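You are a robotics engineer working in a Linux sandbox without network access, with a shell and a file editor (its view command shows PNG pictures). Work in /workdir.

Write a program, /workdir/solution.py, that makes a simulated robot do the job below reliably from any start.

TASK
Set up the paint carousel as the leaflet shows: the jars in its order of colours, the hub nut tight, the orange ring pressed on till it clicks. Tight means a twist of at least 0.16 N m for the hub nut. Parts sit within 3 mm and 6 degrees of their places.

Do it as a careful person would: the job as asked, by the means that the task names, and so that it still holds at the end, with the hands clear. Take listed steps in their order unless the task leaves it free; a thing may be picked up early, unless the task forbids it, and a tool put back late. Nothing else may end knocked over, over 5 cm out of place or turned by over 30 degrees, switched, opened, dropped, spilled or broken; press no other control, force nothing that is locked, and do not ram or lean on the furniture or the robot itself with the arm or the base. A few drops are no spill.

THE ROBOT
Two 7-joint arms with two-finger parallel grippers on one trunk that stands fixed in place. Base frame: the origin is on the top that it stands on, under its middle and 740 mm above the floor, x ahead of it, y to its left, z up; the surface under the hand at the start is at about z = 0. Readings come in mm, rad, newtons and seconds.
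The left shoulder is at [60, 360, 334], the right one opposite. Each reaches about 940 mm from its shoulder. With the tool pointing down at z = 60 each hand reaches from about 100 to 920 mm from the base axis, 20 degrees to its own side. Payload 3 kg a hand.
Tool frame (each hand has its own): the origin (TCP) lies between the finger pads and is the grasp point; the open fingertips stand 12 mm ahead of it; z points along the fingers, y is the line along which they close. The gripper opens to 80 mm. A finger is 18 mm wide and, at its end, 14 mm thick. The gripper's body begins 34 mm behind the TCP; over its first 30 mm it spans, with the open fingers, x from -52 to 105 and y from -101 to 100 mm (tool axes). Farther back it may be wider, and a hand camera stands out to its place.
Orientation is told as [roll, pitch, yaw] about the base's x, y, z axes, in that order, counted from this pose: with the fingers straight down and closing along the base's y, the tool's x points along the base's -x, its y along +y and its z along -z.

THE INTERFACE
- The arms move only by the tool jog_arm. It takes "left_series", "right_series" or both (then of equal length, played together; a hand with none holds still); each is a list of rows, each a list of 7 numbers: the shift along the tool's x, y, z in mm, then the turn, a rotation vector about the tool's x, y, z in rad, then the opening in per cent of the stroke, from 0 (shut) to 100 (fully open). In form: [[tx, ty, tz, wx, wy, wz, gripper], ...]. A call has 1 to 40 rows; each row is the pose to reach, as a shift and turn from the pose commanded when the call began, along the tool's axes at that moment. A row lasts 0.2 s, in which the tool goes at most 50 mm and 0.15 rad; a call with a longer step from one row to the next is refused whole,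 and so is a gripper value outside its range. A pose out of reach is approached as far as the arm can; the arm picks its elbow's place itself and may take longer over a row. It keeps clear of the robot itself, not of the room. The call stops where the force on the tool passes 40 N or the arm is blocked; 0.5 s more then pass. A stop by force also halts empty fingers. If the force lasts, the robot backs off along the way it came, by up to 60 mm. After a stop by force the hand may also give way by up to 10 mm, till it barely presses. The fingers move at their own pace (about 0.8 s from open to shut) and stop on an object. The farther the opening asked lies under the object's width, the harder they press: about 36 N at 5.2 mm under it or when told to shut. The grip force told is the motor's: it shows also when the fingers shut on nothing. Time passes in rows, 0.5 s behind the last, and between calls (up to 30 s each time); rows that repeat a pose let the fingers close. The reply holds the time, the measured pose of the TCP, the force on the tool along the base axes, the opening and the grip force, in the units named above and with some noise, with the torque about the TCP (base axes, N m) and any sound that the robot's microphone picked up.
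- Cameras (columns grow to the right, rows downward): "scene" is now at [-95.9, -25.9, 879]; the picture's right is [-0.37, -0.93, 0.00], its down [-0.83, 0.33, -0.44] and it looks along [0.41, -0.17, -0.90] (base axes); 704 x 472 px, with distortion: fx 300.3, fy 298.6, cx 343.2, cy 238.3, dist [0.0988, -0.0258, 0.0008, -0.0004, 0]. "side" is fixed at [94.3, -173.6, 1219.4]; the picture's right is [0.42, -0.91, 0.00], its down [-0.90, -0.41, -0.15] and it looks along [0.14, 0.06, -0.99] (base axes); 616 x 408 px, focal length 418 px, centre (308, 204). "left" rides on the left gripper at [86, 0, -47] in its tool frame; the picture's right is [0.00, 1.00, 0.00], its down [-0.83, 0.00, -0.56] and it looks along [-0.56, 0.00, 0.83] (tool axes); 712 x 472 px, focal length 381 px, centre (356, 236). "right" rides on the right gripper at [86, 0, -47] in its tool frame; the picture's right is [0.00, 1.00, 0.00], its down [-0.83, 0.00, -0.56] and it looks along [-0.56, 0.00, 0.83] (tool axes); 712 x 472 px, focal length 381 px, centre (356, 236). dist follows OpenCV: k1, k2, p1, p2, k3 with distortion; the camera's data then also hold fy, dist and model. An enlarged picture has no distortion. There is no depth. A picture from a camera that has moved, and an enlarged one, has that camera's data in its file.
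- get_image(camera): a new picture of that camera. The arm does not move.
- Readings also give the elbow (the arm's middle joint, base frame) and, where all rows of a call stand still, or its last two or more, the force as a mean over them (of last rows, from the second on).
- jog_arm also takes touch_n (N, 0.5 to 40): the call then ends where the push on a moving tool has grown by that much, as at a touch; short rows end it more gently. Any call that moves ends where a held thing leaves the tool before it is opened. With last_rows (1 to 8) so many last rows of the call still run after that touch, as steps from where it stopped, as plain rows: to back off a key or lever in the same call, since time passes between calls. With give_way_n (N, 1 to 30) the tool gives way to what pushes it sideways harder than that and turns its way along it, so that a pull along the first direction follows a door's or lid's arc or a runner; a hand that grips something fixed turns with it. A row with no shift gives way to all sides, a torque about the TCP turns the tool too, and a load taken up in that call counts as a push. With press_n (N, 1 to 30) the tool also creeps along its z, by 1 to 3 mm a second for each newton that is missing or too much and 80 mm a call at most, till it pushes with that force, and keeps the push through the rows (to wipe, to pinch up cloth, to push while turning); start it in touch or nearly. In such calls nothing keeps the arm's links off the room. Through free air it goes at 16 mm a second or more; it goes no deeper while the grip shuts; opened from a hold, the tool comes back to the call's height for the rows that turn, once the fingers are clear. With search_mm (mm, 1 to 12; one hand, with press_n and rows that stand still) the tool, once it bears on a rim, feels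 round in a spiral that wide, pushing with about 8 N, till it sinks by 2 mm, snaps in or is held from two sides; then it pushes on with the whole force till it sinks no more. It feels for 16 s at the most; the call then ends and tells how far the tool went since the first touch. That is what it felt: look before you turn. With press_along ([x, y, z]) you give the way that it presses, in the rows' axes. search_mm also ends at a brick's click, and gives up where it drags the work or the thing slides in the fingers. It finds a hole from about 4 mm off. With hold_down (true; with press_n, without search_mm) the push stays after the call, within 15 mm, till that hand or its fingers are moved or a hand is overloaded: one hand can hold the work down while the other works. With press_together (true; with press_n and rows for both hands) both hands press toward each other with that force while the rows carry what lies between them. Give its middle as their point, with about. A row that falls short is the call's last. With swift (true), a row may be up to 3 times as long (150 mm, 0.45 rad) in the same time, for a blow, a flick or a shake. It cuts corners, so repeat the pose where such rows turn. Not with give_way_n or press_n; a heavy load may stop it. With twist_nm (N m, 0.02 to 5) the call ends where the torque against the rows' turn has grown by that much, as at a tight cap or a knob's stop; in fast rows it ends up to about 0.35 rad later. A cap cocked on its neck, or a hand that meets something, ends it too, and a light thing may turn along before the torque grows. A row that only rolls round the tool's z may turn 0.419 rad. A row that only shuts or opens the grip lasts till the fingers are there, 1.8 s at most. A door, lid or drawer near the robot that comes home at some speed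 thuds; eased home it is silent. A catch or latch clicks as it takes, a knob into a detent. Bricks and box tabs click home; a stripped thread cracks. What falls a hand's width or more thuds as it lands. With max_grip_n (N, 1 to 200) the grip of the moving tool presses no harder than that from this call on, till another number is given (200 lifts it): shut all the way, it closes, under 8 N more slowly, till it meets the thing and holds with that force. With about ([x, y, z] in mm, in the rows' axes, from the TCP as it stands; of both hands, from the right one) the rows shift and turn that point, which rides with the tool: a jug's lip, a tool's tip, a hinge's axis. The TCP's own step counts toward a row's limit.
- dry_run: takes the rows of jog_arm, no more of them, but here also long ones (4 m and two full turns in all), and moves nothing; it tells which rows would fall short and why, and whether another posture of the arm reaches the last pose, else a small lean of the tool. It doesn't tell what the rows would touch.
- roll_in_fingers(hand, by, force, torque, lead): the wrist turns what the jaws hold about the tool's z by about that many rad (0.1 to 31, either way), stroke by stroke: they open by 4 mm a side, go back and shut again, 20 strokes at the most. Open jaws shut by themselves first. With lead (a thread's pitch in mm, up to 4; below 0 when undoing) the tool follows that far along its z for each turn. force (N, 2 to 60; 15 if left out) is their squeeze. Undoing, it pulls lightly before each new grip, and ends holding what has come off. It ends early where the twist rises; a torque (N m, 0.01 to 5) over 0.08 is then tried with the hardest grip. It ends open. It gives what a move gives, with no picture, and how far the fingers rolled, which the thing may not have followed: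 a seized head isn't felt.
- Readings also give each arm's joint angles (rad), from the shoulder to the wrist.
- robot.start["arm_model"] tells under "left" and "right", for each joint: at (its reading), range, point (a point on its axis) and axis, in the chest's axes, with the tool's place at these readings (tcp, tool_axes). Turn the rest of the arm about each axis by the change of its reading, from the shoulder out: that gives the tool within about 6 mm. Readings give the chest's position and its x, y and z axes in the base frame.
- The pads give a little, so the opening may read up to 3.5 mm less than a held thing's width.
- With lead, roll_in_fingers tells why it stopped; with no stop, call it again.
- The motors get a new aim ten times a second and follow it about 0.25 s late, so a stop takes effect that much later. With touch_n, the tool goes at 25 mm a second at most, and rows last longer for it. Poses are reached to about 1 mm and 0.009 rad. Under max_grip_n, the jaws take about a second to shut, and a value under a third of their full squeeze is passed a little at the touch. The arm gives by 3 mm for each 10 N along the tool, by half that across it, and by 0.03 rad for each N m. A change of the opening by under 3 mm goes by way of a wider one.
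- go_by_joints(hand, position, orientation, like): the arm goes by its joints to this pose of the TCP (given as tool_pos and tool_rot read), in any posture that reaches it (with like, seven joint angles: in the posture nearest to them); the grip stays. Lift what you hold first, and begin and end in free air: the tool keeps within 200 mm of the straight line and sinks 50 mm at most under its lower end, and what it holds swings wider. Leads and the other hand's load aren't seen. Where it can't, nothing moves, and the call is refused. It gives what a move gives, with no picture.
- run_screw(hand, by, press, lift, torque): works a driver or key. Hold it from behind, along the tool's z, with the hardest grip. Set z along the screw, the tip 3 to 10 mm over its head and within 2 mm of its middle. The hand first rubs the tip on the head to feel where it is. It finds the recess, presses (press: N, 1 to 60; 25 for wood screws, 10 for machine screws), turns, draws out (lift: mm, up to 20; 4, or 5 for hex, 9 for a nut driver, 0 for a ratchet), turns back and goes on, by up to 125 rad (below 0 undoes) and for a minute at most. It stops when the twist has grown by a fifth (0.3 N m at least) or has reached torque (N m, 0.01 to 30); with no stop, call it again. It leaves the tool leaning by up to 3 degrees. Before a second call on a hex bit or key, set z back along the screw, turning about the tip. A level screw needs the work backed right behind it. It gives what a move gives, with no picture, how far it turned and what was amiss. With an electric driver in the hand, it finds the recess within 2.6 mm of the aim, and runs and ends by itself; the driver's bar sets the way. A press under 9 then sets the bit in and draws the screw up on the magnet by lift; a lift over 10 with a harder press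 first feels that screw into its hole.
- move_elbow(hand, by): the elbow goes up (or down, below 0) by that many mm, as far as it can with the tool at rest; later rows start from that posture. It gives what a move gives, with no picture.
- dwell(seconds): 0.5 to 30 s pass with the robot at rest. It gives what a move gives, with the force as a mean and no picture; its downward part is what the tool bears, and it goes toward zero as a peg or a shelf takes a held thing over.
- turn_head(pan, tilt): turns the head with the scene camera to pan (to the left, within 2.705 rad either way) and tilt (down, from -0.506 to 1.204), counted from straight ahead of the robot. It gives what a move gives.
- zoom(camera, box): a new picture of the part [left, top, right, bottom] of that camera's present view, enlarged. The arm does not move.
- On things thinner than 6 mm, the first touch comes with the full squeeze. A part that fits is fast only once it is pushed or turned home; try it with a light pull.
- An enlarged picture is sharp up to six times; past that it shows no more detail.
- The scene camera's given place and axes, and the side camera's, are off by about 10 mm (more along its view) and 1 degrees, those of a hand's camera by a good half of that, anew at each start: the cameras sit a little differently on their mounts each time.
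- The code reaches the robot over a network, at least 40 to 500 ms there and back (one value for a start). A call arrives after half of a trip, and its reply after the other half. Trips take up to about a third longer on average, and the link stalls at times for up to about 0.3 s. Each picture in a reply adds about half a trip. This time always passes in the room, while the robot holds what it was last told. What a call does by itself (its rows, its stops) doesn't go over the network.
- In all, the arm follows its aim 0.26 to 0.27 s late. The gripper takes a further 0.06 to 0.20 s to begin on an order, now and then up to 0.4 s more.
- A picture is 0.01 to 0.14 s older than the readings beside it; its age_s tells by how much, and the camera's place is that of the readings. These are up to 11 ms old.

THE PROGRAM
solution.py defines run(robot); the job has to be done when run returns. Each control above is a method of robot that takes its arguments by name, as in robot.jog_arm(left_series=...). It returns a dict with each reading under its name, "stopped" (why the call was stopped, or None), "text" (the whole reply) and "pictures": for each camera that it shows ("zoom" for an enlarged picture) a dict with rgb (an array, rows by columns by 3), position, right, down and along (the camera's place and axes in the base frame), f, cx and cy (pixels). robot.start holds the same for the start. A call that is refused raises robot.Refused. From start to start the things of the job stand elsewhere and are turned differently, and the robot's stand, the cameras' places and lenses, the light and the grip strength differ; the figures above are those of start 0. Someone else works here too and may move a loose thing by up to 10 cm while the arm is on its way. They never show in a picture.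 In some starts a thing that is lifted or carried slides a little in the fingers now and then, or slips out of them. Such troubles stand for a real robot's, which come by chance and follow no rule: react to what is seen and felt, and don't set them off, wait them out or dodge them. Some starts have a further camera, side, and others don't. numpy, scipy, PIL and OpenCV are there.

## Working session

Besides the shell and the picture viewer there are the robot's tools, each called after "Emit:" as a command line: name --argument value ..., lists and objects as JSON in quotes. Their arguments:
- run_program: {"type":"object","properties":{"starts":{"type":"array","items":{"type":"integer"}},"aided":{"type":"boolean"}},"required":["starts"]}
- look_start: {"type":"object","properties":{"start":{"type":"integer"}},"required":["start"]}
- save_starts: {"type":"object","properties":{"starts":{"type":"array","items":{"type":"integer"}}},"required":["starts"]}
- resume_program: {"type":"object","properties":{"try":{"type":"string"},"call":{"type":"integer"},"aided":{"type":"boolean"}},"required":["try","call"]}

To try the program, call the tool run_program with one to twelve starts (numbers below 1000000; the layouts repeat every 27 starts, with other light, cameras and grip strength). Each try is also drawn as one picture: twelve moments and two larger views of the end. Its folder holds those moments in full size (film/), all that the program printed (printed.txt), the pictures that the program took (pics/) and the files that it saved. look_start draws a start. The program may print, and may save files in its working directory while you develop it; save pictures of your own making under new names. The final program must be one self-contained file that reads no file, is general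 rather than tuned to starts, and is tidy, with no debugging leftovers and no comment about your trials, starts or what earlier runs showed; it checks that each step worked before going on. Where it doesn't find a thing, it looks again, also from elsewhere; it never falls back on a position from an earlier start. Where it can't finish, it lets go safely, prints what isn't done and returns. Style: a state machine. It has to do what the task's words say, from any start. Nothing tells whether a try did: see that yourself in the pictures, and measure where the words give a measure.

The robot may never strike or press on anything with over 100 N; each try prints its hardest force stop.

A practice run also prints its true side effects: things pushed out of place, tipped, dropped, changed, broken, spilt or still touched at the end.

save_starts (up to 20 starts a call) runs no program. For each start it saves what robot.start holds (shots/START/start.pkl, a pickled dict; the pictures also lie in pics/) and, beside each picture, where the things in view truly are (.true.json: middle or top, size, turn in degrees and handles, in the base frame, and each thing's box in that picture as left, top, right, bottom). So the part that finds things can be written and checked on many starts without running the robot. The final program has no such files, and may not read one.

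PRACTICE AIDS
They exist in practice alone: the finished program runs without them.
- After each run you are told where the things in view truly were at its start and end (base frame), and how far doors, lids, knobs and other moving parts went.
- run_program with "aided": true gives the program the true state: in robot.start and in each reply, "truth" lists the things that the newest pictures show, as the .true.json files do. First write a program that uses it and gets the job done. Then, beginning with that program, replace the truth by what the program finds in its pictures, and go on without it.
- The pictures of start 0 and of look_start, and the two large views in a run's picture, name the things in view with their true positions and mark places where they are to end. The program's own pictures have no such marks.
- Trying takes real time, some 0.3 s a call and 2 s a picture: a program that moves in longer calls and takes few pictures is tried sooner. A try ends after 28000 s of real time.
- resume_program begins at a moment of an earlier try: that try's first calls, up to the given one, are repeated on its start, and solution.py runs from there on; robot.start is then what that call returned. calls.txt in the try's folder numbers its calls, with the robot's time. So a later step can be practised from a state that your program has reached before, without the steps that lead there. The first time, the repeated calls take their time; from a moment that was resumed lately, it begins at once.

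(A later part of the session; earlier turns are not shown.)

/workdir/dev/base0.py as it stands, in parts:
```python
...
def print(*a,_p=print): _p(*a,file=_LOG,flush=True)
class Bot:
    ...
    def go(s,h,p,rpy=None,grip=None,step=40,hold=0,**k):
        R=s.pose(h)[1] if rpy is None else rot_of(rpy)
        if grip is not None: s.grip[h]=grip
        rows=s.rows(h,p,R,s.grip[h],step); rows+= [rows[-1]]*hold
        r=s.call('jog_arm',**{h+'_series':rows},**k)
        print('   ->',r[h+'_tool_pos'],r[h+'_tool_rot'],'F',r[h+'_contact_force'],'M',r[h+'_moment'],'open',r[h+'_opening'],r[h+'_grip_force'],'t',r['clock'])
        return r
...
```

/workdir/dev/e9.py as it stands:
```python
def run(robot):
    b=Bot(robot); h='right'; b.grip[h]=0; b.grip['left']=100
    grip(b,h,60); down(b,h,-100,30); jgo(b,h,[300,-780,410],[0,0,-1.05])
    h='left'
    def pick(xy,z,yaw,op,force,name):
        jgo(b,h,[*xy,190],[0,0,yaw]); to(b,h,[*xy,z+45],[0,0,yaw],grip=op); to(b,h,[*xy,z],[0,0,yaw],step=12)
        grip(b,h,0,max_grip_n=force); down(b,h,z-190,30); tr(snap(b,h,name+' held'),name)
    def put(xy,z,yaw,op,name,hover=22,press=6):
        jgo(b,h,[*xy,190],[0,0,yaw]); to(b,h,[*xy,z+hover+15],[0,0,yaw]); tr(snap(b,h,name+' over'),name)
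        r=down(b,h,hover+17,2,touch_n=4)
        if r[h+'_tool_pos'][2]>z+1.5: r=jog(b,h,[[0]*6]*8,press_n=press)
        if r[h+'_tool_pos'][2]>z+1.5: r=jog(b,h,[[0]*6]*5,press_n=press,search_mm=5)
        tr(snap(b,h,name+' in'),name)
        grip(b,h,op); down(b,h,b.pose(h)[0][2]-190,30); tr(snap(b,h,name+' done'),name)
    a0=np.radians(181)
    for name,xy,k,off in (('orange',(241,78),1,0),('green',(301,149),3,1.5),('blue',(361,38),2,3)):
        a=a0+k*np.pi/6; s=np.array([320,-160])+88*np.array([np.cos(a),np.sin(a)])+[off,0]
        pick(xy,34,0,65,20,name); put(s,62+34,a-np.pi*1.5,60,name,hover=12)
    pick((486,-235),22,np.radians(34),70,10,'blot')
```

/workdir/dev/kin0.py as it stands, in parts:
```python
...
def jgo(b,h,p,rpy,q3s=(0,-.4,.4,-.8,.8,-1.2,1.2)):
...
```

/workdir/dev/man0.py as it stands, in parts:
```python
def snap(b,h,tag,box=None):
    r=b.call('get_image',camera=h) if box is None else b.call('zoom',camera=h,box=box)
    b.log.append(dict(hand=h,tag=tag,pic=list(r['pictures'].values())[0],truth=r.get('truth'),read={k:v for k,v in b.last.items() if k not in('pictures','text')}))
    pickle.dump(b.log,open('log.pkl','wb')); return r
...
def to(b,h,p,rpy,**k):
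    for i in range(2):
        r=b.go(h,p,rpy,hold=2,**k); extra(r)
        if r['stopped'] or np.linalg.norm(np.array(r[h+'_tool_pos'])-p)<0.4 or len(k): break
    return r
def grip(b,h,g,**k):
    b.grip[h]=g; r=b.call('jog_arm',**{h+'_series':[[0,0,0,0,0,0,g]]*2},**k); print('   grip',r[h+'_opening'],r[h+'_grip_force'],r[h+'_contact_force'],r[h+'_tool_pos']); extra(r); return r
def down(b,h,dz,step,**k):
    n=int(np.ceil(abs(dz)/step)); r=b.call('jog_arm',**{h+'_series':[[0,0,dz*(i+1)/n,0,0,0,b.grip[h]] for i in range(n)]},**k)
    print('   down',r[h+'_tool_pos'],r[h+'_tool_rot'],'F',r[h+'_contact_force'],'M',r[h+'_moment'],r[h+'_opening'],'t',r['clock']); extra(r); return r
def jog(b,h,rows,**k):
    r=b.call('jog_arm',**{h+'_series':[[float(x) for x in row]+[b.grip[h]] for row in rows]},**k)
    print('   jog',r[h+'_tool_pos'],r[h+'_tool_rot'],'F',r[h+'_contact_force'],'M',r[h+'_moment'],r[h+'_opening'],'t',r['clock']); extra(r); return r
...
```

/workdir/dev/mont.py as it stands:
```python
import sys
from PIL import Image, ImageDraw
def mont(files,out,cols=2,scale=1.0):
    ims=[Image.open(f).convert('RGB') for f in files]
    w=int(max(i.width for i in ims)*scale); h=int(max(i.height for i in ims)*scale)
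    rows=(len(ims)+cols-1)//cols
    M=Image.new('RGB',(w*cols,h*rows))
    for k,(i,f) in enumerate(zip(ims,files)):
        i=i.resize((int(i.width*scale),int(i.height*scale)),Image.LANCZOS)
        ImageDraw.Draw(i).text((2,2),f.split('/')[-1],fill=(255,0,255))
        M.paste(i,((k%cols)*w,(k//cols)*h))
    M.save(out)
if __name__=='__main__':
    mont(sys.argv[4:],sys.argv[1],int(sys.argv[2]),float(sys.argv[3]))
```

```bash
cd /workdir; grep -v "^jog_arm\|^get_im\|^q7\|^go_by\|EXTRA .'left_mean force: [^']*', 'right_mean force: [^']*'.$" runs/018_start0/log.txt | cut -c1-190| tail -95; tail -2 runs/018_start0/calls.txt; python3 dev/mont.py v/a.png 4 0.5 runs/018_start0/pics/*.png
```

```text
   grip 48.3 0.1 [-0.4, 0.3, 0.1] [319.9, -159.8, 105.9]
   down [319.6, -159.4, 206.0] [0.0, -0.002, -1.269] F [-0.2, 0.5, 0.0] M [-0.02, -0.03, 0.01] 48.3 t 226.7
  like [-1.05 -0.24  0.    2.13 -0.    1.25 -0.  ] got [-1.009, -0.237, -0.038, 2.131, -0.009, 1.251, 0.003] err [ 0.1 -0.2 -0.5] dt 4.0
  like [ 1.   -0.4   0.    2.91  0.    0.64  1.  ] got [0.972, -0.4, 0.035, 2.906, 0.017, 0.635, 0.995] err [-0.2 -0.6 -0.1] dt 4.3
   -> [240.5, 79.0, 79.9] [-0.003, 0.005, 0.0] F [-0.6, -0.2, 0.3] M [0.01, 0.04, 0.01] open 52.5 0.0 t 237.2
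   -> [241.7, 77.2, 33.4] [0.003, -0.004, -0.007] F [0.3, 0.4, -0.3] M [-0.01, 0.01, -0.01] open 52.5 0.0 t 239.1
   grip 35.0 17.6 [-0.1, -0.4, -0.2] [241.7, 77.2, 33.4]
   down [240.1, 78.2, 190.3] [0.003, -0.004, -0.007] F [-0.2, 1.0, -1.0] M [-0.01, -0.01, -0.02] 35.0 t 243.2
   TRUTH orange paint jar [240.0, 78.0, 178.0] -118.0 0 [157.0, 199.0]
  like [1.26 0.31 0.   2.04 0.   0.79 0.23] got [1.213, 0.314, 0.044, 2.04, -0.014, 0.787, 0.236] err [-0.4 -0.1 -0.5] dt 2.7
   -> [244.5, -204.3, 123.7] [0.003, -0.003, -1.028] F [-0.7, 0.9, 0.4] M [-0.01, -0.04, 0.01] open 35.0 17.3 t 247.4
   -> [243.8, -205.6, 123.1] [0.0, 0.002, -1.033] F [0.4, 0.6, -0.2] M [0.04, -0.01, -0.01] open 35.0 17.6 t 248.8
   TRUTH orange paint jar [243.0, -205.0, 111.0] -177.0 0 [90.0, 132.0]
   down [245.3, -206.1, 94.4] [0.0, 0.0, -1.033] F [-0.2, -1.0, 1.7] M [0.03, 0.01, 0.01] 35.0 t 252.8
   TRUTH orange paint jar [245.0, -205.0, 82.0] -177.0 0 [61.0, 103.0]
   grip 47.7 0.1 [-0.4, -0.2, 0.5] [245.3, -205.7, 93.9]
   down [245.0, -205.7, 190.7] [0.0, 0.0, -1.033] F [-1.1, -0.1, 0.4] M [0.0, -0.01, -0.01] 47.7 t 255.9
   TRUTH orange paint jar [245.0, -205.0, 83.0] -177.0 0 [62.0, 104.0]
  like [ 0.72 -0.45  0.    2.95  0.    0.65  0.72] got [0.7, -0.456, 0.021, 2.953, 0.021, 0.641, 0.703] err [-0.1 -0.1  0.1] dt 2.8
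   -> [301.6, 148.1, 79.7] [0.0, 0.002, 0.002] F [-0.2, -0.5, -0.6] M [-0.02, 0.0, -0.04] open 52.0 0.1 t 260.4
   -> [300.8, 150.7, 33.3] [0.0, 0.002, 0.002] F [-0.2, -0.4, 0.3] M [0.0, 0.03, 0.0] open 52.0 0.1 t 262.4
   grip 34.2 17.1 [-0.5, -0.2, -0.2] [300.7, 150.7, 33.3]
   down [300.0, 149.6, 188.9] [0.009, 0.0, 0.002] F [0.3, 0.1, -0.9] M [0.01, 0.0, 0.0] 34.2 t 266.2
   TRUTH green paint jar [301.0, 149.0, 177.0] 138.0 0 [156.0, 198.0]
  like [1.16 0.5  0.   1.75 0.   0.9  1.18] got [1.159, 0.497, 0.003, 1.749, -0.005, 0.899, 1.183] err [-0.7  0.3 -0.5] dt 3.2
   -> [324.1, -248.3, 124.0] [-0.005, -0.004, 0.017] F [0.3, -0.4, 0.4] M [0.0, -0.01, -0.01] open 34.2 17.6 t 271.0
   -> [323.2, -248.0, 122.7] [-0.002, 0.005, 0.019] F [-0.3, 0.4, -0.7] M [0.02, -0.03, 0.01] open 34.2 17.7 t 272.3
   TRUTH green paint jar [324.0, -248.0, 111.0] 139.0 1 [89.0, 132.0]
   down [322.7, -248.4, 94.4] [0.0, 0.005, 0.019] F [-1.0, 0.3, 2.2] M [0.01, -0.02, 0.04] 34.2 t 276.4
   TRUTH green paint jar [323.0, -248.0, 82.0] 139.0 1 [61.0, 104.0]
   grip 47.6 0.0 [0.1, -0.1, -0.9] [322.9, -248.2, 93.3]
   down [323.0, -248.7, 190.2] [0.0, 0.005, 0.018] F [0.8, 0.8, 0.4] M [-0.01, 0.01, -0.01] 47.6 t 279.6
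   TRUTH green paint jar [323.0, -248.0, 83.0] 139.0 0 [62.0, 104.0]
  like [ 0.82 -0.08  0.    2.58  0.    0.64  0.82] got [0.89, -0.08, -0.075, 2.581, -0.002, 0.642, 0.815] err [ 0.1  0.8 -0.2] dt 2.6
   -> [360.8, 37.0, 80.1] [0.0, -0.002, -0.002] F [1.0, -0.2, -0.1] M [0.03, -0.02, 0.03] open 52.1 0.1 t 283.9
   -> [361.2, 39.3, 33.3] [0.002, 0.0, 0.005] F [0.2, -0.3, -0.4] M [-0.03, 0.0, 0.01] open 52.1 0.1 t 285.9
   grip 34.9 17.6 [-0.2, 0.1, 0.5] [361.1, 39.3, 33.3]
   down [361.8, 37.9, 189.3] [0.004, 0.0, 0.005] F [-1.2, -0.3, 0.3] M [-0.01, 0.0, -0.02] 34.9 t 289.9
   TRUTH blue paint jar [362.0, 38.0, 177.0] -153.0 0 [156.0, 198.0]
  like [1.22 0.42 0.   1.87 0.   0.85 0.71] got [1.23, 0.426, -0.014, 1.864, 0.009, 0.852, 0.707] err [-0.1 -0.5 -0.3] dt 2.5
   -> [281.3, -236.8, 122.8] [-0.001, -0.002, -0.506] F [-0.1, 0.0, -0.6] M [-0.01, 0.0, -0.04] open 34.9 17.9 t 293.9
   -> [280.2, -236.4, 123.9] [-0.001, -0.002, -0.506] F [0.7, 0.3, -0.4] M [-0.05, 0.0, 0.0] open 34.9 17.1 t 295.3
   TRUTH blue paint jar [281.0, -237.0, 112.0] 178.0 0 [91.0, 133.0]
   down [279.3, -236.6, 94.9] [-0.001, -0.002, -0.506] F [-0.3, -0.1, 0.2] M [-0.02, 0.0, -0.02] 34.9 t 299.4
   TRUTH blue paint jar [280.0, -237.0, 83.0] 178.0 0 [62.0, 104.0]
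   grip 47.7 0.1 [0.1, -0.7, -0.1] [279.5, -235.6, 95.1]
   down [279.4, -236.1, 189.7] [-0.001, -0.002, -0.506] F [0.2, 0.0, -0.5] M [-0.01, 0.02, 0.0] 47.7 t 302.7
   TRUTH blue paint jar [279.0, -237.0, 83.0] 178.0 0 [62.0, 104.0]
  like [0.95 0.72 0.   1.38 0.   1.05 1.54] got [0.955, 0.721, -0.007, 1.37, 0.003, 1.051, 1.545] err [ 0.3 -0.4 -0.1] dt 2.4
   -> [486.2, -234.8, 67.2] [-0.001, 0.005, 0.586] F [0.5, 0.3, -1.0] M [-0.02, 0.0, -0.01] open 55.6 0.1 t 307.1
   -> [484.9, -236.1, 32.6] [0.04, 0.001, 0.595] F [-4.3, 3.8, 18.9] M [1.2, 1.0, 0.01] open 55.6 0.1 t 309.0
   grip 35.6 9.5 [-1.8, 0.3, 19.4] [485.3, -236.3, 32.5]
   down [484.3, -234.7, 189.7] [0.002, -0.003, 0.6] F [0.1, -0.8, -0.2] M [0.0, -0.01, 0.02] 35.6 t 313.7
   TRUTH blotting block [486.0, -234.0, 171.0] 34.0 3 [157.0, 185.0]
175 313.7 s jog_arm
176 313.9 s get_image
```

View /workdir/v/a.png

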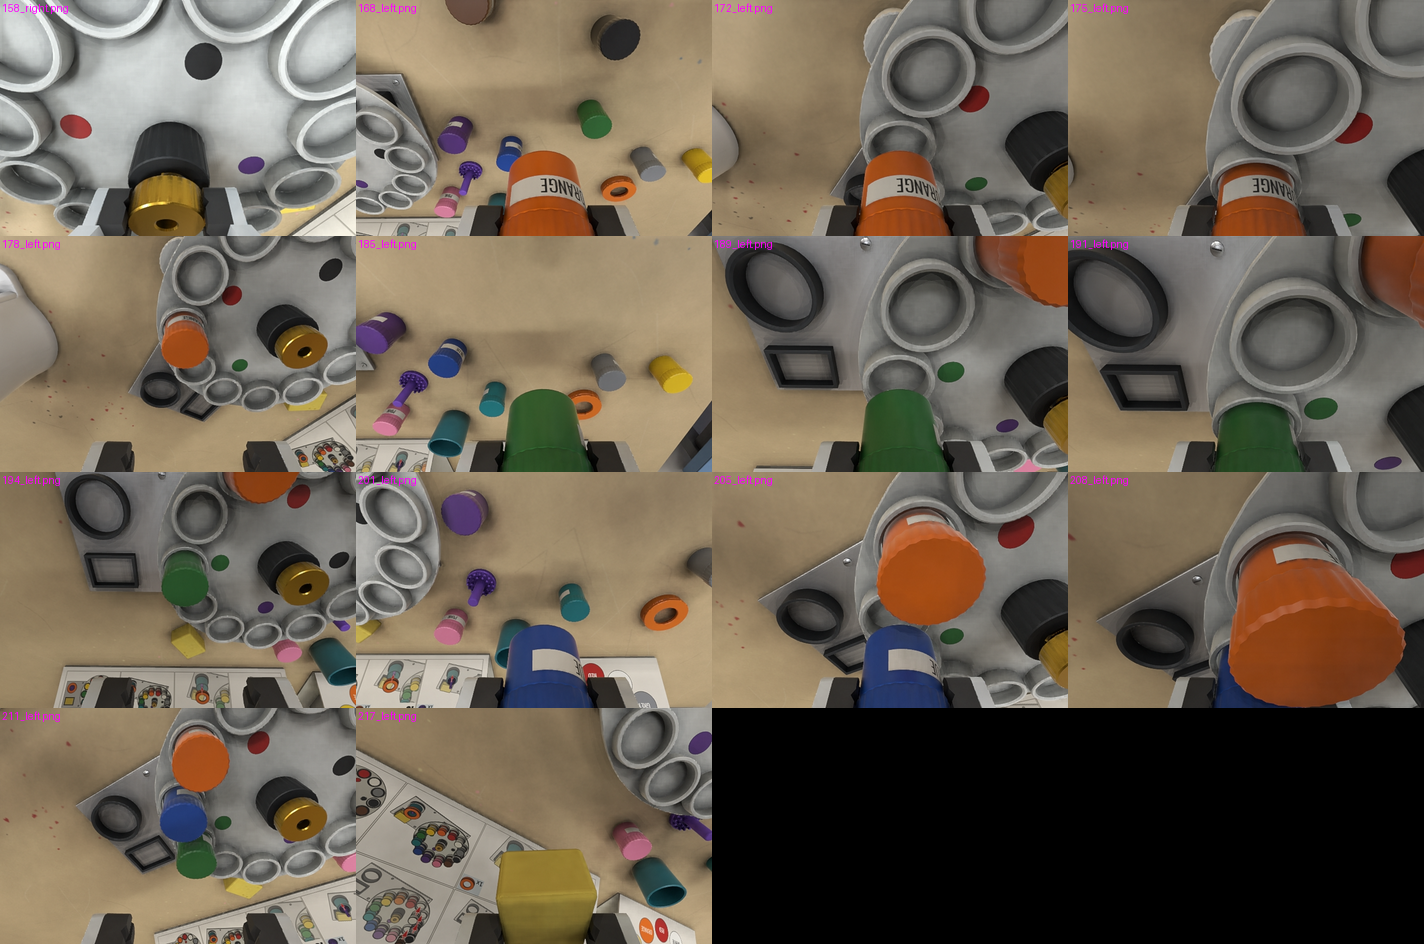

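```bash
cd /workdir
python3 - <<'E'
s=open('dev/e9.py').read()
s=s[:s.index("    a0=np")].replace("    grip(b,h,60); down(b,h,-100,30); jgo(b,h,[300,-780,410],[0,0,-1.05])\n","").replace("b.grip['left']=100","b.grip['left']=0")
s+='''    put((360,-335),5.8+32,np.pi/2,60,'blot',hover=10)
    pick((511.8,5.5),46,0.0,90,20,'cup'); put((285,-335),5.8+46,np.pi/2,80,'cup',hover=17)
    pick((419.4,-37),48,-1.0,40,15,'scrub')
    put((285,-335),5.8+48+25,np.pi/2,30,'scrub',hover=40)
'''
open('dev/e9.py','w').write(s)
E
cat dev/base0.py dev/kin0.py dev/man0.py dev/e9.py > solution.py
```

```text
(no output)
```

```bash
cd /workdir; python3 - <<'E'
s=open('dev/e9.py').read()
s=s[:s.index("    pick((419.4")]
s+='''    pick((419.4,-37),50,-1.0,40,15,'scrub')
    put((285,-335),59,np.pi/2,19,'scrub',hover=40)
    pick((471.3,226.2),15,0,100,30,'ring')
    jgo(b,h,[285,-335,190],[0,0,np.pi/2]); to(b,h,[285,-335,95],[0,0,np.pi/2]); snap(b,h,'ring over')
    down(b,h,30,2,touch_n=4); snap(b,h,'ring touch')
    for f in (5,10,15,20,25,30): jog(b,h,[[0]*6]*8,press_n=f)
    snap(b,h,'ring pressed')
'''
open('dev/e9.py','w').write(s)
E
cat dev/base0.py dev/kin0.py dev/man0.py dev/e9.py > solution.py
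```

```text
(no output)
```

Emit:
resume_program --try "018_start0" --call 175 --aided true

```text
start 0: the program ran to its end; ended at 440 s after 73 calls; force stops 1, the hardest at 40 N; side effects: carousel table is still touched; carousel lid is still touched; picture: runs/019_start0/film.png
truly, at the start (base frame, mm): thrust bearing middle [94.0, -160.0, 6.0], turned 36.0 degrees; turntable middle [321.0, -549.0, 16.0], turned 112.0 degrees; red paint jar middle [86.0, 46.0, 21.0], turned 6.0 degrees; orange paint jar middle [241.0, 78.0, 21.0], turned -119.0 degrees; yellow paint jar middle [392.0, 331.0, 21.0], turned 142.0 degrees; green paint jar middle [301.0, 149.0, 21.0], turned 138.0 degrees; teal paint jar middle [438.0, 85.0, 21.0], turned 11.0 degrees; blue paint jar middle [361.0, 38.0, 21.0], turned -153.0 degrees; purple paint jar middle [325.0, -32.0, 21.0], turned -44.0 degrees; pink paint jar middle [482.0, -85.0, 21.0], turned -102.0 degrees; brown paint jar middle [170.0, 20.0, 21.0], turned 125.0 degrees; black paint jar middle [202.0, 152.0, 21.0], turned 160.0 degrees; grey paint jar middle [387.0, 245.0, 21.0], turned 169.0 degrees; white paint jar middle [216.0, -163.0, 21.0], turned 16.0 degrees; rinse cup middle [512.0, 5.0, 28.0], turned -110.0 degrees; brush scrubber middle [419.0, -37.0, 24.0], turned 84.0 degrees
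truly, at the end (base frame, mm): turntable middle [320.0, -160.0, 73.0], turned -89.0 degrees; red paint jar middle [86.0, 46.0, 21.0], turned 6.0 degrees; orange paint jar middle [245.0, -206.0, 83.0], turned -177.0 degrees; yellow paint jar middle [392.0, 331.0, 21.0], turned 142.0 degrees; green paint jar middle [296.0, -261.0, 26.0], turned 75.0 degrees; teal paint jar middle [438.0, 85.0, 21.0], turned 11.0 degrees; blue paint jar middle [277.0, -237.0, 83.0], turned 175.0 degrees; purple paint jar middle [325.0, -32.0, 21.0], turned -44.0 degrees; pink paint jar middle [482.0, -85.0, 21.0], turned -102.0 degrees; brown paint jar middle [170.0, 20.0, 21.0], turned 125.0 degrees; black paint jar middle [202.0, 152.0, 21.0], turned 160.0 degrees; grey paint jar middle [387.0, 245.0, 21.0], turned 169.0 degrees; white paint jar middle [216.0, -163.0, 21.0], turned 16.0 degrees; rinse cup middle [284.0, -339.0, 37.0], turned -17.0 degrees; brush scrubber middle [287.0, -355.0, 49.0], turned 115.0 degrees; blotting block middle [360.0, -334.0, 18.0], turned 90.0 degrees
```

```bash
cd /workdir; grep -v "^jog_arm\|^get_im\|^q7\|^go_by\|^  like\|EXTRA .'left_mean force: [^']*', 'right_mean force: [^']*'.$" runs/019_start0/log.txt | cut -c1-190| tail -95; tail -2 runs/019_start0/calls.txt; python3 dev/mont.py v/a.png 4 0.5 runs/019_start0/pics/*.png
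```

```text
   -> [360.3, -335.0, 62.7] [-0.002, 0.0, 1.569] F [0.1, -1.0, -0.5] M [-0.01, 0.02, -0.02] open 35.6 9.5 t 323.2
   TRUTH blotting block [361.0, -334.0, 43.0] 90.0 2 [29.0, 57.0]
   down [360.4, -335.2, 46.1] [-0.002, 0.0, 1.569] F [-0.7, -0.4, 0.5] M [-0.01, -0.03, -0.03] 35.6 t 326.4
   EXTRA ["stopped in row 11 (left hand): the force on the tool changed by as much as was asked; the commanded pose now lies on the row's line, as far along as the tool got"]
   jog [360.6, -335.5, 46.0] [-0.002, 0.001, 1.569] F [-0.5, 0.7, 5.7] M [0.01, -0.13, -0.02] 35.6 t 328.7
   jog [360.2, -334.7, 37.1] [0.026, 0.007, 1.571] F [-0.3, 0.5, 1.1] M [0.01, -0.02, 0.0] 35.6 t 332.3
   EXTRA ['left_mean force: [-0.2, 0.19, 4.48]', 'right_mean force: [0.07, 0.06, -0.02]', 'the left tool went since the first touch: [-0.3, 0.6, -8.5]', 'stopped in row 5 (left hand): it san
   TRUTH blotting block [360.0, -334.0, 18.0] 90.0 0 [5.0, 31.0]
   grip 48.3 0.1 [0.3, 0.8, -0.3] [360.3, -334.7, 37.1]
   down [364.2, -333.3, 189.5] [0.028, 0.007, 1.571] F [0.0, 0.0, -0.6] M [0.0, -0.01, -0.02] 48.3 t 336.1
   TRUTH blotting block [360.0, -334.0, 18.0] 90.0 0 [5.0, 31.0]
   -> [511.5, 7.0, 91.1] [0.005, 0.002, 0.0] F [-0.7, 0.0, 0.9] M [0.0, 0.01, 0.02] open 72.4 0.1 t 344.8
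   -> [511.1, 4.6, 47.3] [0.005, 0.002, 0.0] F [0.1, -0.7, 0.9] M [-0.02, -0.01, -0.04] open 72.4 0.0 t 346.7
   grip 52.4 18.5 [0.3, 0.1, 0.2] [511.3, 4.7, 47.4]
   down [511.3, 5.3, 190.6] [-0.002, 0.005, -0.002] F [-1.1, 1.1, -0.4] M [0.02, 0.01, 0.01] 52.4 t 350.6
   TRUTH rinse cup [512.0, 5.0, 171.0] -110.0 0 [143.0, 199.0]
  refused [ 1.26  0.71  0.    1.38  0.    1.04 -3.45] it found no way there; nothing moved
  refused [ 1.55  0.76 -0.4   1.38  0.31  1.07 -3.61] it found no way there; nothing moved
  refused [ 0.96  0.76  0.4   1.38 -0.31  1.07 -3.3 ] it found no way there; nothing moved
  refused [ 0.71  0.89  0.8   1.35 -0.65  1.17 -3.14] it found no way there; nothing moved
   -> [284.9, -335.6, 84.0] [0.0, 0.0, 1.574] F [0.3, 0.5, 0.5] M [0.01, 0.0, -0.01] open 52.4 17.7 t 359.8
   -> [285.1, -334.7, 83.9] [0.0, 0.0, 1.564] F [0.4, 0.6, 0.5] M [0.01, 0.0, -0.03] open 52.4 17.2 t 361.1
   TRUTH rinse cup [285.0, -334.0, 65.0] -20.0 0 [36.0, 93.0]
   down [285.1, -334.9, 56.6] [0.0, 0.0, 1.566] F [-1.0, -0.1, 0.1] M [-0.09, 0.01, 0.03] 52.4 t 365.3
   EXTRA ["stopped in row 15 (left hand): the force on the tool changed by as much as was asked; the commanded pose now lies on the row's line, as far along as the tool got"]
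   jog [285.4, -334.9, 52.2] [0.0, 0.002, 1.564] F [0.0, -0.2, 5.3] M [0.05, -0.02, 0.01] 52.4 t 367.6
   TRUTH rinse cup [285.0, -334.0, 33.0] -20.0 0 [5.0, 61.0]
   grip 63.8 0.0 [1.0, -0.2, -1.9] [285.4, -335.0, 52.2]
   down [285.2, -334.7, 187.5] [0.0, 0.0, 1.564] F [0.0, 0.3, -1.1] M [0.02, -0.04, 0.01] 63.8 t 371.4
   TRUTH rinse cup [285.0, -334.0, 33.0] -20.0 0 [5.0, 61.0]
   -> [420.0, -37.5, 94.8] [0.003, 0.0, -1.0] F [-0.2, -0.3, 0.3] M [-0.02, 0.0, 0.02] open 33.7 0.0 t 378.2
   -> [418.8, -37.2, 50.3] [0.003, 0.001, -1.0] F [-0.1, 0.4, -0.8] M [0.0, 0.02, 0.0] open 31.8 0.0 t 380.1
   grip 11.2 16.6 [0.1, -0.4, -0.6] [418.9, -37.2, 50.3]
   down [419.2, -36.4, 190.7] [0.003, 0.0, -0.998] F [-0.5, -0.9, 1.0] M [0.03, 0.01, -0.03] 11.2 t 384.2
   TRUTH brush scrubber [419.0, -37.0, 164.0] 84.0 0 [140.0, 188.0]
  refused [ 1.26  0.71  0.    1.38  0.    1.04 -3.45] it found no way there; nothing moved
  refused [ 1.55  0.76 -0.4   1.38  0.31  1.07 -3.61] it found no way there; nothing moved
  refused [ 0.96  0.76  0.4   1.38 -0.31  1.07 -3.3 ] it found no way there; nothing moved
  refused [ 0.71  0.89  0.8   1.35 -0.65  1.17 -3.14] it found no way there; nothing moved
   -> [285.0, -335.6, 113.5] [-0.002, 0.0, 1.573] F [0.5, -0.3, -0.2] M [0.03, -0.02, 0.0] open 11.5 12.8 t 392.2
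   -> [285.2, -334.7, 113.6] [0.004, -0.002, 1.567] F [-0.7, 0.0, 0.7] M [0.01, -0.02, 0.04] open 11.5 12.6 t 393.6
   TRUTH brush scrubber [285.0, -352.0, 97.0] -148.0 67 [63.0, 132.0]
   down [284.7, -335.9, 100.0] [0.004, 0.003, 1.567] F [0.9, 0.9, 0.2] M [0.01, -0.01, -0.02] 11.5 t 396.7
   EXTRA ["stopped in row 10 (left hand): the force on the tool changed by as much as was asked; the commanded pose now lies on the row's line, as far along as the tool got"]
   jog [285.2, -335.5, 96.3] [0.002, 0.01, 1.567] F [-0.5, -0.7, 4.9] M [-0.15, 0.02, -0.01] 11.5 t 399.0
   jog [286.0, -335.7, 83.2] [0.002, 0.01, 1.566] F [1.1, -0.1, 0.7] M [-0.02, -0.02, -0.04] 11.0 t 403.1
   EXTRA ['left_mean force: [-0.39, -0.09, 4.35]', 'right_mean force: [-0.04, 0.1, 0.02]', 'the left tool went since the first touch: [0.5, -0.1, -12.7]', 'stopped in row 5 (left hand): it s
   TRUTH brush scrubber [286.0, -355.0, 76.0] 174.0 94 [48.0, 105.0]
   grip 15.0 0.1 [0.9, 0.1, 0.2] [285.7, -335.8, 83.1]
   down [285.7, -334.6, 190.3] [0.002, 0.012, 1.566] F [-0.1, -0.4, 0.5] M [0.0, -0.01, 0.03] 15.0 t 406.2
   TRUTH brush scrubber [287.0, -355.0, 49.0] 115.0 173 [22.0, 76.0]
   -> [471.0, 227.1, 60.4] [-0.002, -0.004, 0.005] F [0.1, -0.6, -1.0] M [0.0, -0.01, 0.01] open 79.6 0.0 t 413.9
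   -> [471.5, 226.0, 14.3] [-0.001, -0.002, -0.004] F [-0.6, -0.3, 0.6] M [0.0, 0.0, -0.05] open 79.6 0.0 t 415.8
   grip 59.4 27.8 [-0.1, 0.7, -0.5] [471.5, 226.0, 14.3]
   down [471.8, 225.9, 190.6] [0.0, 0.005, -0.004] F [-0.4, 0.3, -0.6] M [0.03, 0.0, -0.01] 59.4 t 419.4
  refused [ 1.26  0.71  0.    1.38  0.    1.04 -3.45] it found no way there; nothing moved
  refused [ 1.55  0.76 -0.4   1.38  0.31  1.07 -3.61] it found no way there; nothing moved
  refused [ 0.96  0.76  0.4   1.38 -0.31  1.07 -3.3 ] it found no way there; nothing moved
  refused [ 0.71  0.89  0.8   1.35 -0.65  1.17 -3.14] it found no way there; nothing moved
  refused [ 0.53  1.14  1.2   1.32 -1.05  1.35 -3.  ] it found no way there; nothing moved
  NO WAY left [285, -335, 190] [0, 0, 1.5707963267948966] [ True  True  True False  True False  True]
   -> [333.6, -191.8, 118.9] [0.019, 0.002, 1.176] F [-0.3, -0.5, 0.0] M [0.01, 0.0, 0.0] open 59.6 28.5 t 424.2
   EXTRA ['left hand out of reach, approached as far as the arm can: row 13 (row 13: the arm would meet the other arm; short by 34.0 mm and 0.087 rad)', 'stops so far: 1, the hardest at 40 N
   down [334.4, -191.6, 118.9] [0.021, 0.002, 1.176] F [-0.5, 0.0, 2.0] M [0.01, 0.04, -0.01] 59.6 t 425.8
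   EXTRA ['stops so far: 1, the hardest at 40 N', "stopped in row 3 (left hand): the force on the tool changed by as much as was asked; the commanded pose now lies on the row's line, as far 
   jog [334.2, -191.8, 118.6] [0.021, 0.002, 1.174] F [1.4, -0.3, 4.8] M [0.09, 0.13, -0.01] 59.6 t 428.4
   EXTRA ['left_mean force: [0.66, -0.04, 3.88]', 'right_mean force: [-0.01, -0.19, -0.08]', 'stops so far: 1, the hardest at 40 N']
   jog [334.1, -192.1, 114.2] [0.023, 0.003, 1.175] F [0.0, 0.1, 6.6] M [0.14, 0.15, -0.04] 59.6 t 430.7
   EXTRA ['left_mean force: [-0.12, -0.66, 7.3]', 'right_mean force: [-0.01, -0.03, -0.03]', 'stops so far: 1, the hardest at 40 N']
   jog [333.2, -192.5, 100.3] [0.031, 0.003, 1.175] F [-1.6, 2.2, 14.0] M [0.32, 0.41, 0.0] 59.5 t 433.1
   EXTRA ['left_mean force: [-1.35, 0.28, 8.52]', 'right_mean force: [0.15, 0.03, -0.01]', 'stops so far: 1, the hardest at 40 N']
   jog [333.4, -192.7, 100.1] [0.037, 0.003, 1.175] F [-4.3, 3.2, 20.2] M [0.44, 0.61, -0.03] 59.5 t 435.4
   EXTRA ['left_mean force: [-3.95, 4.03, 19.52]', 'right_mean force: [-0.06, -0.16, -0.11]', 'stops so far: 1, the hardest at 40 N']
   jog [333.5, -192.9, 100.0] [0.04, 0.004, 1.174] F [-4.8, 4.1, 24.2] M [0.51, 0.7, 0.03] 59.5 t 437.8
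   EXTRA ['left_mean force: [-4.7, 4.64, 24.58]', 'right_mean force: [-0.05, -0.01, 0.0]', 'stops so far: 1, the hardest at 40 N']
   jog [333.5, -193.0, 99.8] [0.043, 0.002, 1.175] F [-5.0, 5.3, 29.5] M [0.64, 0.85, 0.0] 59.5 t 440.1
   EXTRA ['left_mean force: [-5.19, 5.9, 29.7]', 'right_mean force: [-0.07, -0.34, -0.31]', 'stops so far: 1, the hardest at 40 N']
234 440.1 s jog_arm
235 440.3 s get_image
```

View /workdir/v/a.png

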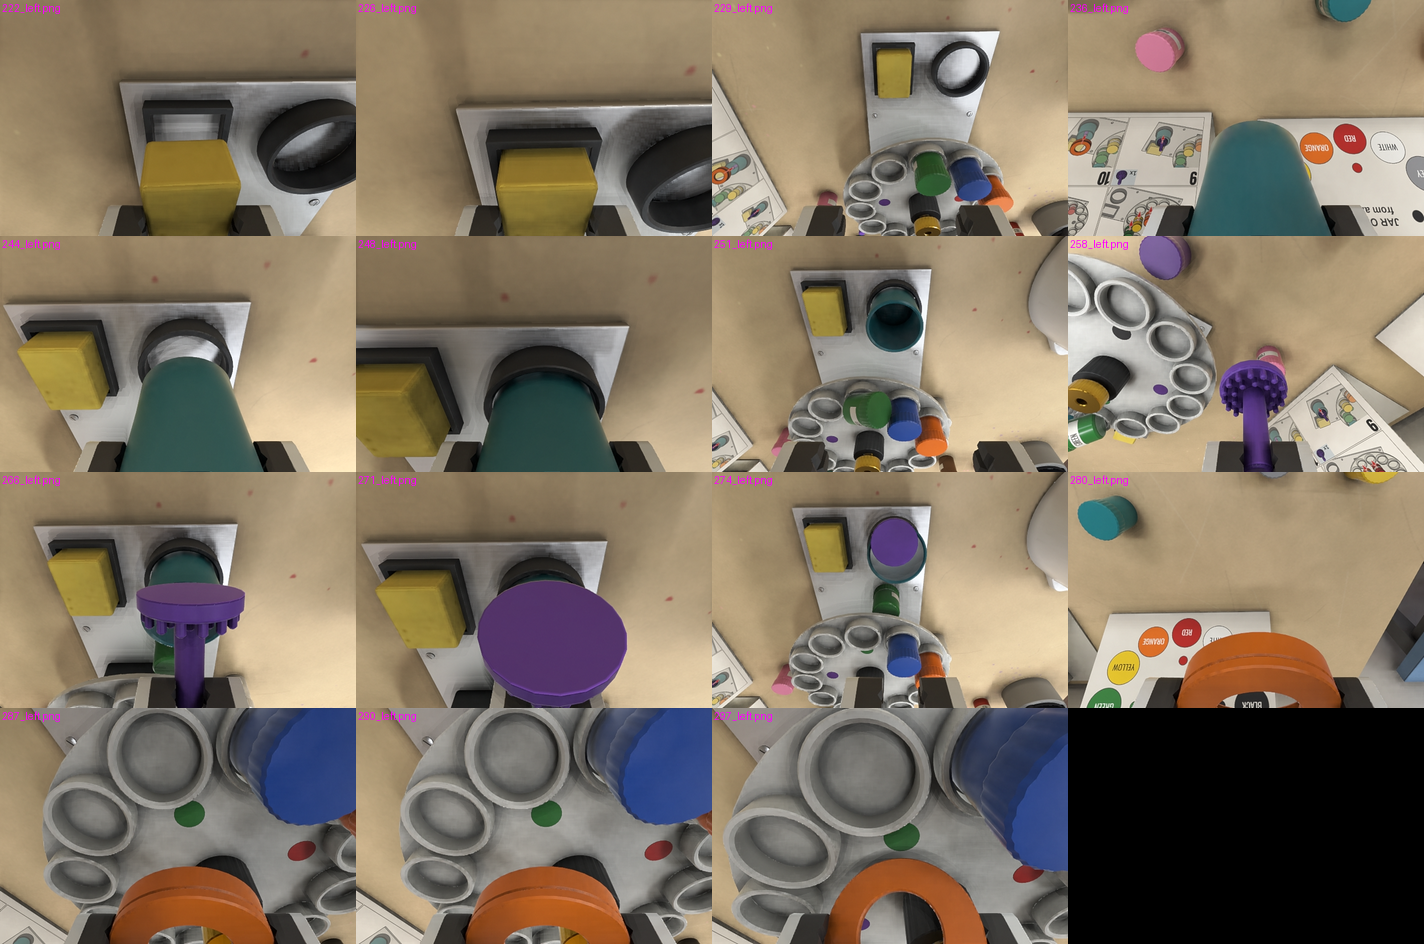

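```bash
cd /workdir; grep -n "371.4" runs/019_start0/calls.txt; python3 - <<'E'
s=open('dev/e9.py').read()
s=s[:s.index("    put((360")].replace("jgo(b,h,[*xy,190],[0,0,yaw])","b.go(h,[*xy,190],[0,0,yaw],hold=1)").replace("b.grip['left']=0","b.grip['left']=80")
s+='''    pick((419.4,-37),48,0.3,40,30,'scrub')
    put((285,-335),57,np.pi/2,19,'scrub',hover=40)
    pick((471.3,226.2),15,0.3,100,30,'ring')
    b.go(h,[285,-335,190],[0,0,np.pi/2]); to(b,h,[285,-335,95],[0,0,np.pi/2]); snap(b,h,'ring over')
    down(b,h,30,2,touch_n=4); snap(b,h,'ring touch')
    for f in (5,10,15,20,25,30): jog(b,h,[[0]*6]*8,press_n=f)
    snap(b,h,'ring pressed')
'''
open('dev/e9.py','w').write(s)
E
cat dev/base0.py dev/kin0.py dev/man0.py dev/e9.py > solution.py
```

```text
200:200 371.4 s jog_arm
```

Emit:
resume_program --try "019_start0" --call 200 --aided true

```text
start 0: the program ran to its end; ended at 445 s after 36 calls; force stops 0; side effects: carousel cup is still touched; picture: runs/020_start0/film.png
truly, at the start (base frame, mm): thrust bearing middle [94.0, -160.0, 6.0], turned 36.0 degrees; turntable middle [321.0, -549.0, 16.0], turned 112.0 degrees; red paint jar middle [86.0, 46.0, 21.0], turned 6.0 degrees; orange paint jar middle [241.0, 78.0, 21.0], turned -119.0 degrees; yellow paint jar middle [392.0, 331.0, 21.0], turned 142.0 degrees; green paint jar middle [301.0, 149.0, 21.0], turned 138.0 degrees; teal paint jar middle [438.0, 85.0, 21.0], turned 11.0 degrees; blue paint jar middle [361.0, 38.0, 21.0], turned -153.0 degrees; purple paint jar middle [325.0, -32.0, 21.0], turned -44.0 degrees; pink paint jar middle [482.0, -85.0, 21.0], turned -102.0 degrees; brown paint jar middle [170.0, 20.0, 21.0], turned 125.0 degrees; black paint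 jar middle [202.0, 152.0, 21.0], turned 160.0 degrees; grey paint jar middle [387.0, 245.0, 21.0], turned 169.0 degrees; white paint jar middle [216.0, -163.0, 21.0], turned 16.0 degrees; rinse cup middle [512.0, 5.0, 28.0], turned -110.0 degrees; brush scrubber middle [419.0, -37.0, 24.0], turned 84.0 degrees
truly, at the end (base frame, mm): turntable middle [319.0, -160.0, 73.0], turned -98.0 degrees; red paint jar middle [86.0, 46.0, 21.0], turned 6.0 degrees; orange paint jar middle [237.0, -192.0, 83.0], turned 174.0 degrees; yellow paint jar middle [392.0, 331.0, 21.0], turned 142.0 degrees; green paint jar middle [301.0, -251.0, 86.0], turned 103.0 degrees; teal paint jar middle [438.0, 85.0, 21.0], turned 11.0 degrees; blue paint jar middle [265.0, -229.0, 82.0], turned 168.0 degrees; purple paint jar middle [325.0, -32.0, 21.0], turned -44.0 degrees; pink paint jar middle [482.0, -85.0, 21.0], turned -102.0 degrees; brown paint jar middle [170.0, 20.0, 21.0], turned 125.0 degrees; black paint jar middle [202.0, 152.0, 21.0], turned 160.0 degrees; grey paint jar middle [387.0, 245.0, 21.0], turned 169.0 degrees; white paint jar middle [216.0, -163.0, 21.0], turned 16.0 degrees; rinse cup middle [285.0, -328.0, 39.0], turned 3.0 degrees; brush scrubber middle [419.0, -37.0, 24.0], turned 84.0 degrees; blotting block middle [360.0, -334.0, 18.0], turned 90.0 degrees
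```

```bash
cd /workdir; grep -v "^jog_arm\|^get_im\|^q7\|^go_by\|^  like\|EXTRA .'left_mean force: [^']*', 'right_mean force: [^']*'.$" runs/020_start0/log.txt | cut -c1-260| tail -95; tail -2 runs/020_start0/calls.txt; python3 dev/mont.py v/a.png 4 0.5 runs/020_start0/pics/*.png
```

```text
   -> [361.9, -165.9, 194.2] [0.003, 0.003, 0.851] F [-0.2, -0.8, -0.1] M [-0.02, -0.02, -0.04] open 63.9 0.0 t 371.5
   -> [361.8, -166.0, 194.2] [0.003, 0.001, 0.851] F [-0.1, 0.6, 0.5] M [0.0, -0.04, -0.02] open 34.4 0.1 t 372.9
   EXTRA ['left hand out of reach, approached as far as the arm can: row 1 (row 1: joint 7 at its end (1 is at the shoulder); short by 35.0 mm and 0.105 rad)']
   -> [362.9, -163.0, 191.5] [0.004, -0.002, 0.852] F [-0.8, 0.2, -0.8] M [0.01, -0.02, 0.0] open 32.1 0.0 t 374.4
   EXTRA ['left hand out of reach, approached as far as the arm can: row 1 (row 1: joint 7 at its end (1 is at the shoulder); short by 8.0 mm and 0.035 rad)']
   grip 0.1 0.0 [-0.5, -0.7, -0.4] [362.9, -163.0, 191.4]
   down [361.8, -162.4, 332.6] [0.003, 0.002, 0.851] F [0.8, -0.5, -0.8] M [-0.02, -0.01, 0.0] 0.1 t 378.1
   TRUTH brush scrubber [419.0, -37.0, 24.0] 84.0 0 [0.0, 48.0]
   -> [286.2, -336.0, 191.1] [-0.007, -0.002, 1.571] F [0.2, -0.1, 0.1] M [-0.05, 0.01, -0.01] open 0.1 0.0 t 380.6
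   -> [285.2, -334.2, 111.0] [0.002, -0.004, 1.571] F [-0.2, 0.2, -0.2] M [-0.01, 0.0, -0.01] open 0.1 0.0 t 382.1
   -> [284.8, -335.2, 112.0] [0.006, 0.005, 1.571] F [0.0, -0.2, -0.8] M [-0.02, 0.0, 0.02] open 0.1 0.0 t 383.4
   TRUTH brush scrubber [419.0, -37.0, 24.0] 84.0 0 [0.0, 48.0]
   down [285.2, -335.6, 83.5] [0.006, 0.005, 1.571] F [-0.3, -0.8, 0.4] M [0.04, -0.01, 0.02] 0.1 t 388.0
   EXTRA ["stopped in row 18 (left hand): the force on the tool changed by as much as was asked; the commanded pose now lies on the row's line, as far along as the tool got"]
   jog [285.1, -336.1, 83.0] [0.003, 0.007, 1.571] F [0.3, -0.4, 5.3] M [0.02, 0.02, 0.0] 0.1 t 390.3
   jog [288.3, -332.6, 83.3] [0.002, 0.001, 1.585] F [0.3, -1.6, 6.9] M [0.02, 0.0, 0.01] 0.5 t 407.2
   EXTRA ['left_mean force: [-0.09, -1.54, 6.19]', 'right_mean force: [-0.07, 0.09, -0.01]', 'the left tool went since the first touch: [3.2, 3.4, 0.5]']
   TRUTH brush scrubber [419.0, -37.0, 24.0] 84.0 0 [0.0, 48.0]
   grip 15.3 0.1 [0.3, -0.3, 0.4] [288.4, -333.1, 84.3]
   down [288.1, -332.0, 184.8] [0.002, 0.001, 1.585] F [0.1, -0.3, -0.5] M [0.0, -0.06, 0.02] 15.3 t 410.9
   TRUTH brush scrubber [419.0, -37.0, 24.0] 84.0 0 [0.0, 48.0]
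   -> [384.7, -33.9, 187.7] [-0.002, 0.004, 0.908] F [0.8, -0.4, -1.1] M [0.0, 0.01, 0.0] open 15.3 0.0 t 414.2
   -> [384.4, -31.7, 186.1] [0.0, -0.005, 0.907] F [0.7, 0.2, -1.0] M [-0.03, 0.02, 0.02] open 80.2 0.0 t 415.7
   EXTRA ['left hand out of reach, approached as far as the arm can: row 1 (row 1: joint 2, 7 at its end (1 is at the shoulder); short by 35.0 mm and 0.07 rad)']
   -> [384.3, -29.5, 185.1] [0.0, -0.005, 0.907] F [0.9, -0.2, 0.1] M [-0.03, 0.01, -0.02] open 80.2 0.0 t 416.6
   EXTRA ['left hand out of reach, approached as far as the arm can: row 1 (row 1: joint 2, 7 at its end (1 is at the shoulder); short by 10.0 mm and 0.017 rad)']
   grip 0.6 0.1 [0.1, -1.1, 0.8] [384.3, -29.5, 185.0]
   down [383.1, -29.5, 359.3] [0.0, -0.004, 0.907] F [0.7, 0.7, -0.2] M [0.03, 0.01, 0.02] 0.6 t 421.7
   -> [286.1, -335.6, 189.9] [-0.002, 0.0, 1.576] F [0.7, -0.3, -1.8] M [-0.02, -0.03, 0.02] open 0.6 0.1 t 424.9
   -> [285.2, -334.8, 95.3] [-0.002, 0.0, 1.567] F [-0.3, 0.0, 0.3] M [0.01, -0.01, 0.01] open 0.6 0.1 t 426.7
   -> [285.2, -334.8, 94.9] [0.004, -0.002, 1.571] F [-0.2, 0.9, 0.1] M [0.03, 0.0, 0.02] open 0.6 0.1 t 428.0
   down [285.5, -335.7, 83.7] [0.004, -0.002, 1.571] F [0.5, 0.1, -0.1] M [-0.02, -0.01, 0.0] 0.6 t 430.7
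   EXTRA ["stopped in row 8 (left hand): the force on the tool changed by as much as was asked; the commanded pose now lies on the row's line, as far along as the tool got"]
   jog [285.0, -335.6, 83.3] [0.004, 0.0, 1.571] F [-0.3, -1.0, 5.0] M [0.03, 0.04, -0.01] 0.7 t 433.3
   jog [285.2, -335.8, 83.0] [0.004, 0.0, 1.571] F [-1.8, 0.4, 9.5] M [0.08, 0.05, 0.02] 0.7 t 435.6
   jog [285.2, -336.4, 82.3] [0.004, 0.0, 1.573] F [-0.9, 1.3, 16.6] M [0.17, 0.04, -0.03] 0.8 t 438.0
   jog [285.2, -336.5, 82.2] [0.005, 0.002, 1.571] F [-1.2, 1.4, 20.1] M [0.18, 0.09, 0.0] 0.8 t 440.3
   jog [285.0, -337.3, 81.6] [0.003, 0.002, 1.572] F [-0.6, 2.0, 23.4] M [0.23, 0.06, 0.01] 0.8 t 442.6
   jog [285.0, -337.8, 81.1] [0.003, 0.003, 1.571] F [-1.6, -0.6, 28.9] M [0.23, 0.08, -0.02] 0.8 t 445.0
235 445.0 s jog_arm
236 445.2 s get_image
```

View /workdir/v/a.png

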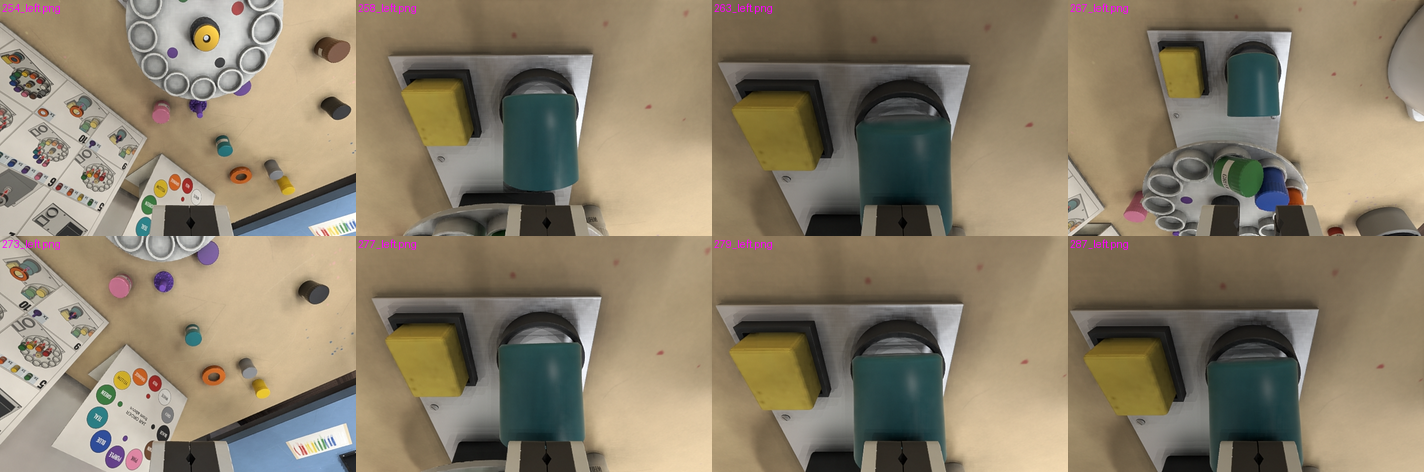

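```bash
cd /workdir
python3 - <<'E'
import glob,os
print(len(glob.glob('shots/*/pics/000_side.png')))
E
python3 dev/mont.py v/a.png 4 0.6 $(for i in 0 1 2 3 4 5 6 7 8 9 10 11 12 13; do if [ -f shots/$i/pics/000_side.png ]; then echo shots/$i/pics/000_side.png; else echo shots/$i/pics/000_scene.png; fi; done); cat dev/mont.py
```

```text
14
import sys
from PIL import Image, ImageDraw
def mont(files,out,cols=2,scale=1.0):
    ims=[Image.open(f).convert('RGB') for f in files]
    w=int(max(i.width for i in ims)*scale); h=int(max(i.height for i in ims)*scale)
    rows=(len(ims)+cols-1)//cols
    M=Image.new('RGB',(w*cols,h*rows))
    for k,(i,f) in enumerate(zip(ims,files)):
        i=i.resize((int(i.width*scale),int(i.height*scale)),Image.LANCZOS)
        ImageDraw.Draw(i).text((2,2),f.split('/')[-1],fill=(255,0,255))
        M.paste(i,((k%cols)*w,(k//cols)*h))
    M.save(out)
if __name__=='__main__':
    mont(sys.argv[4:],sys.argv[1],int(sys.argv[2]),float(sys.argv[3]))
```

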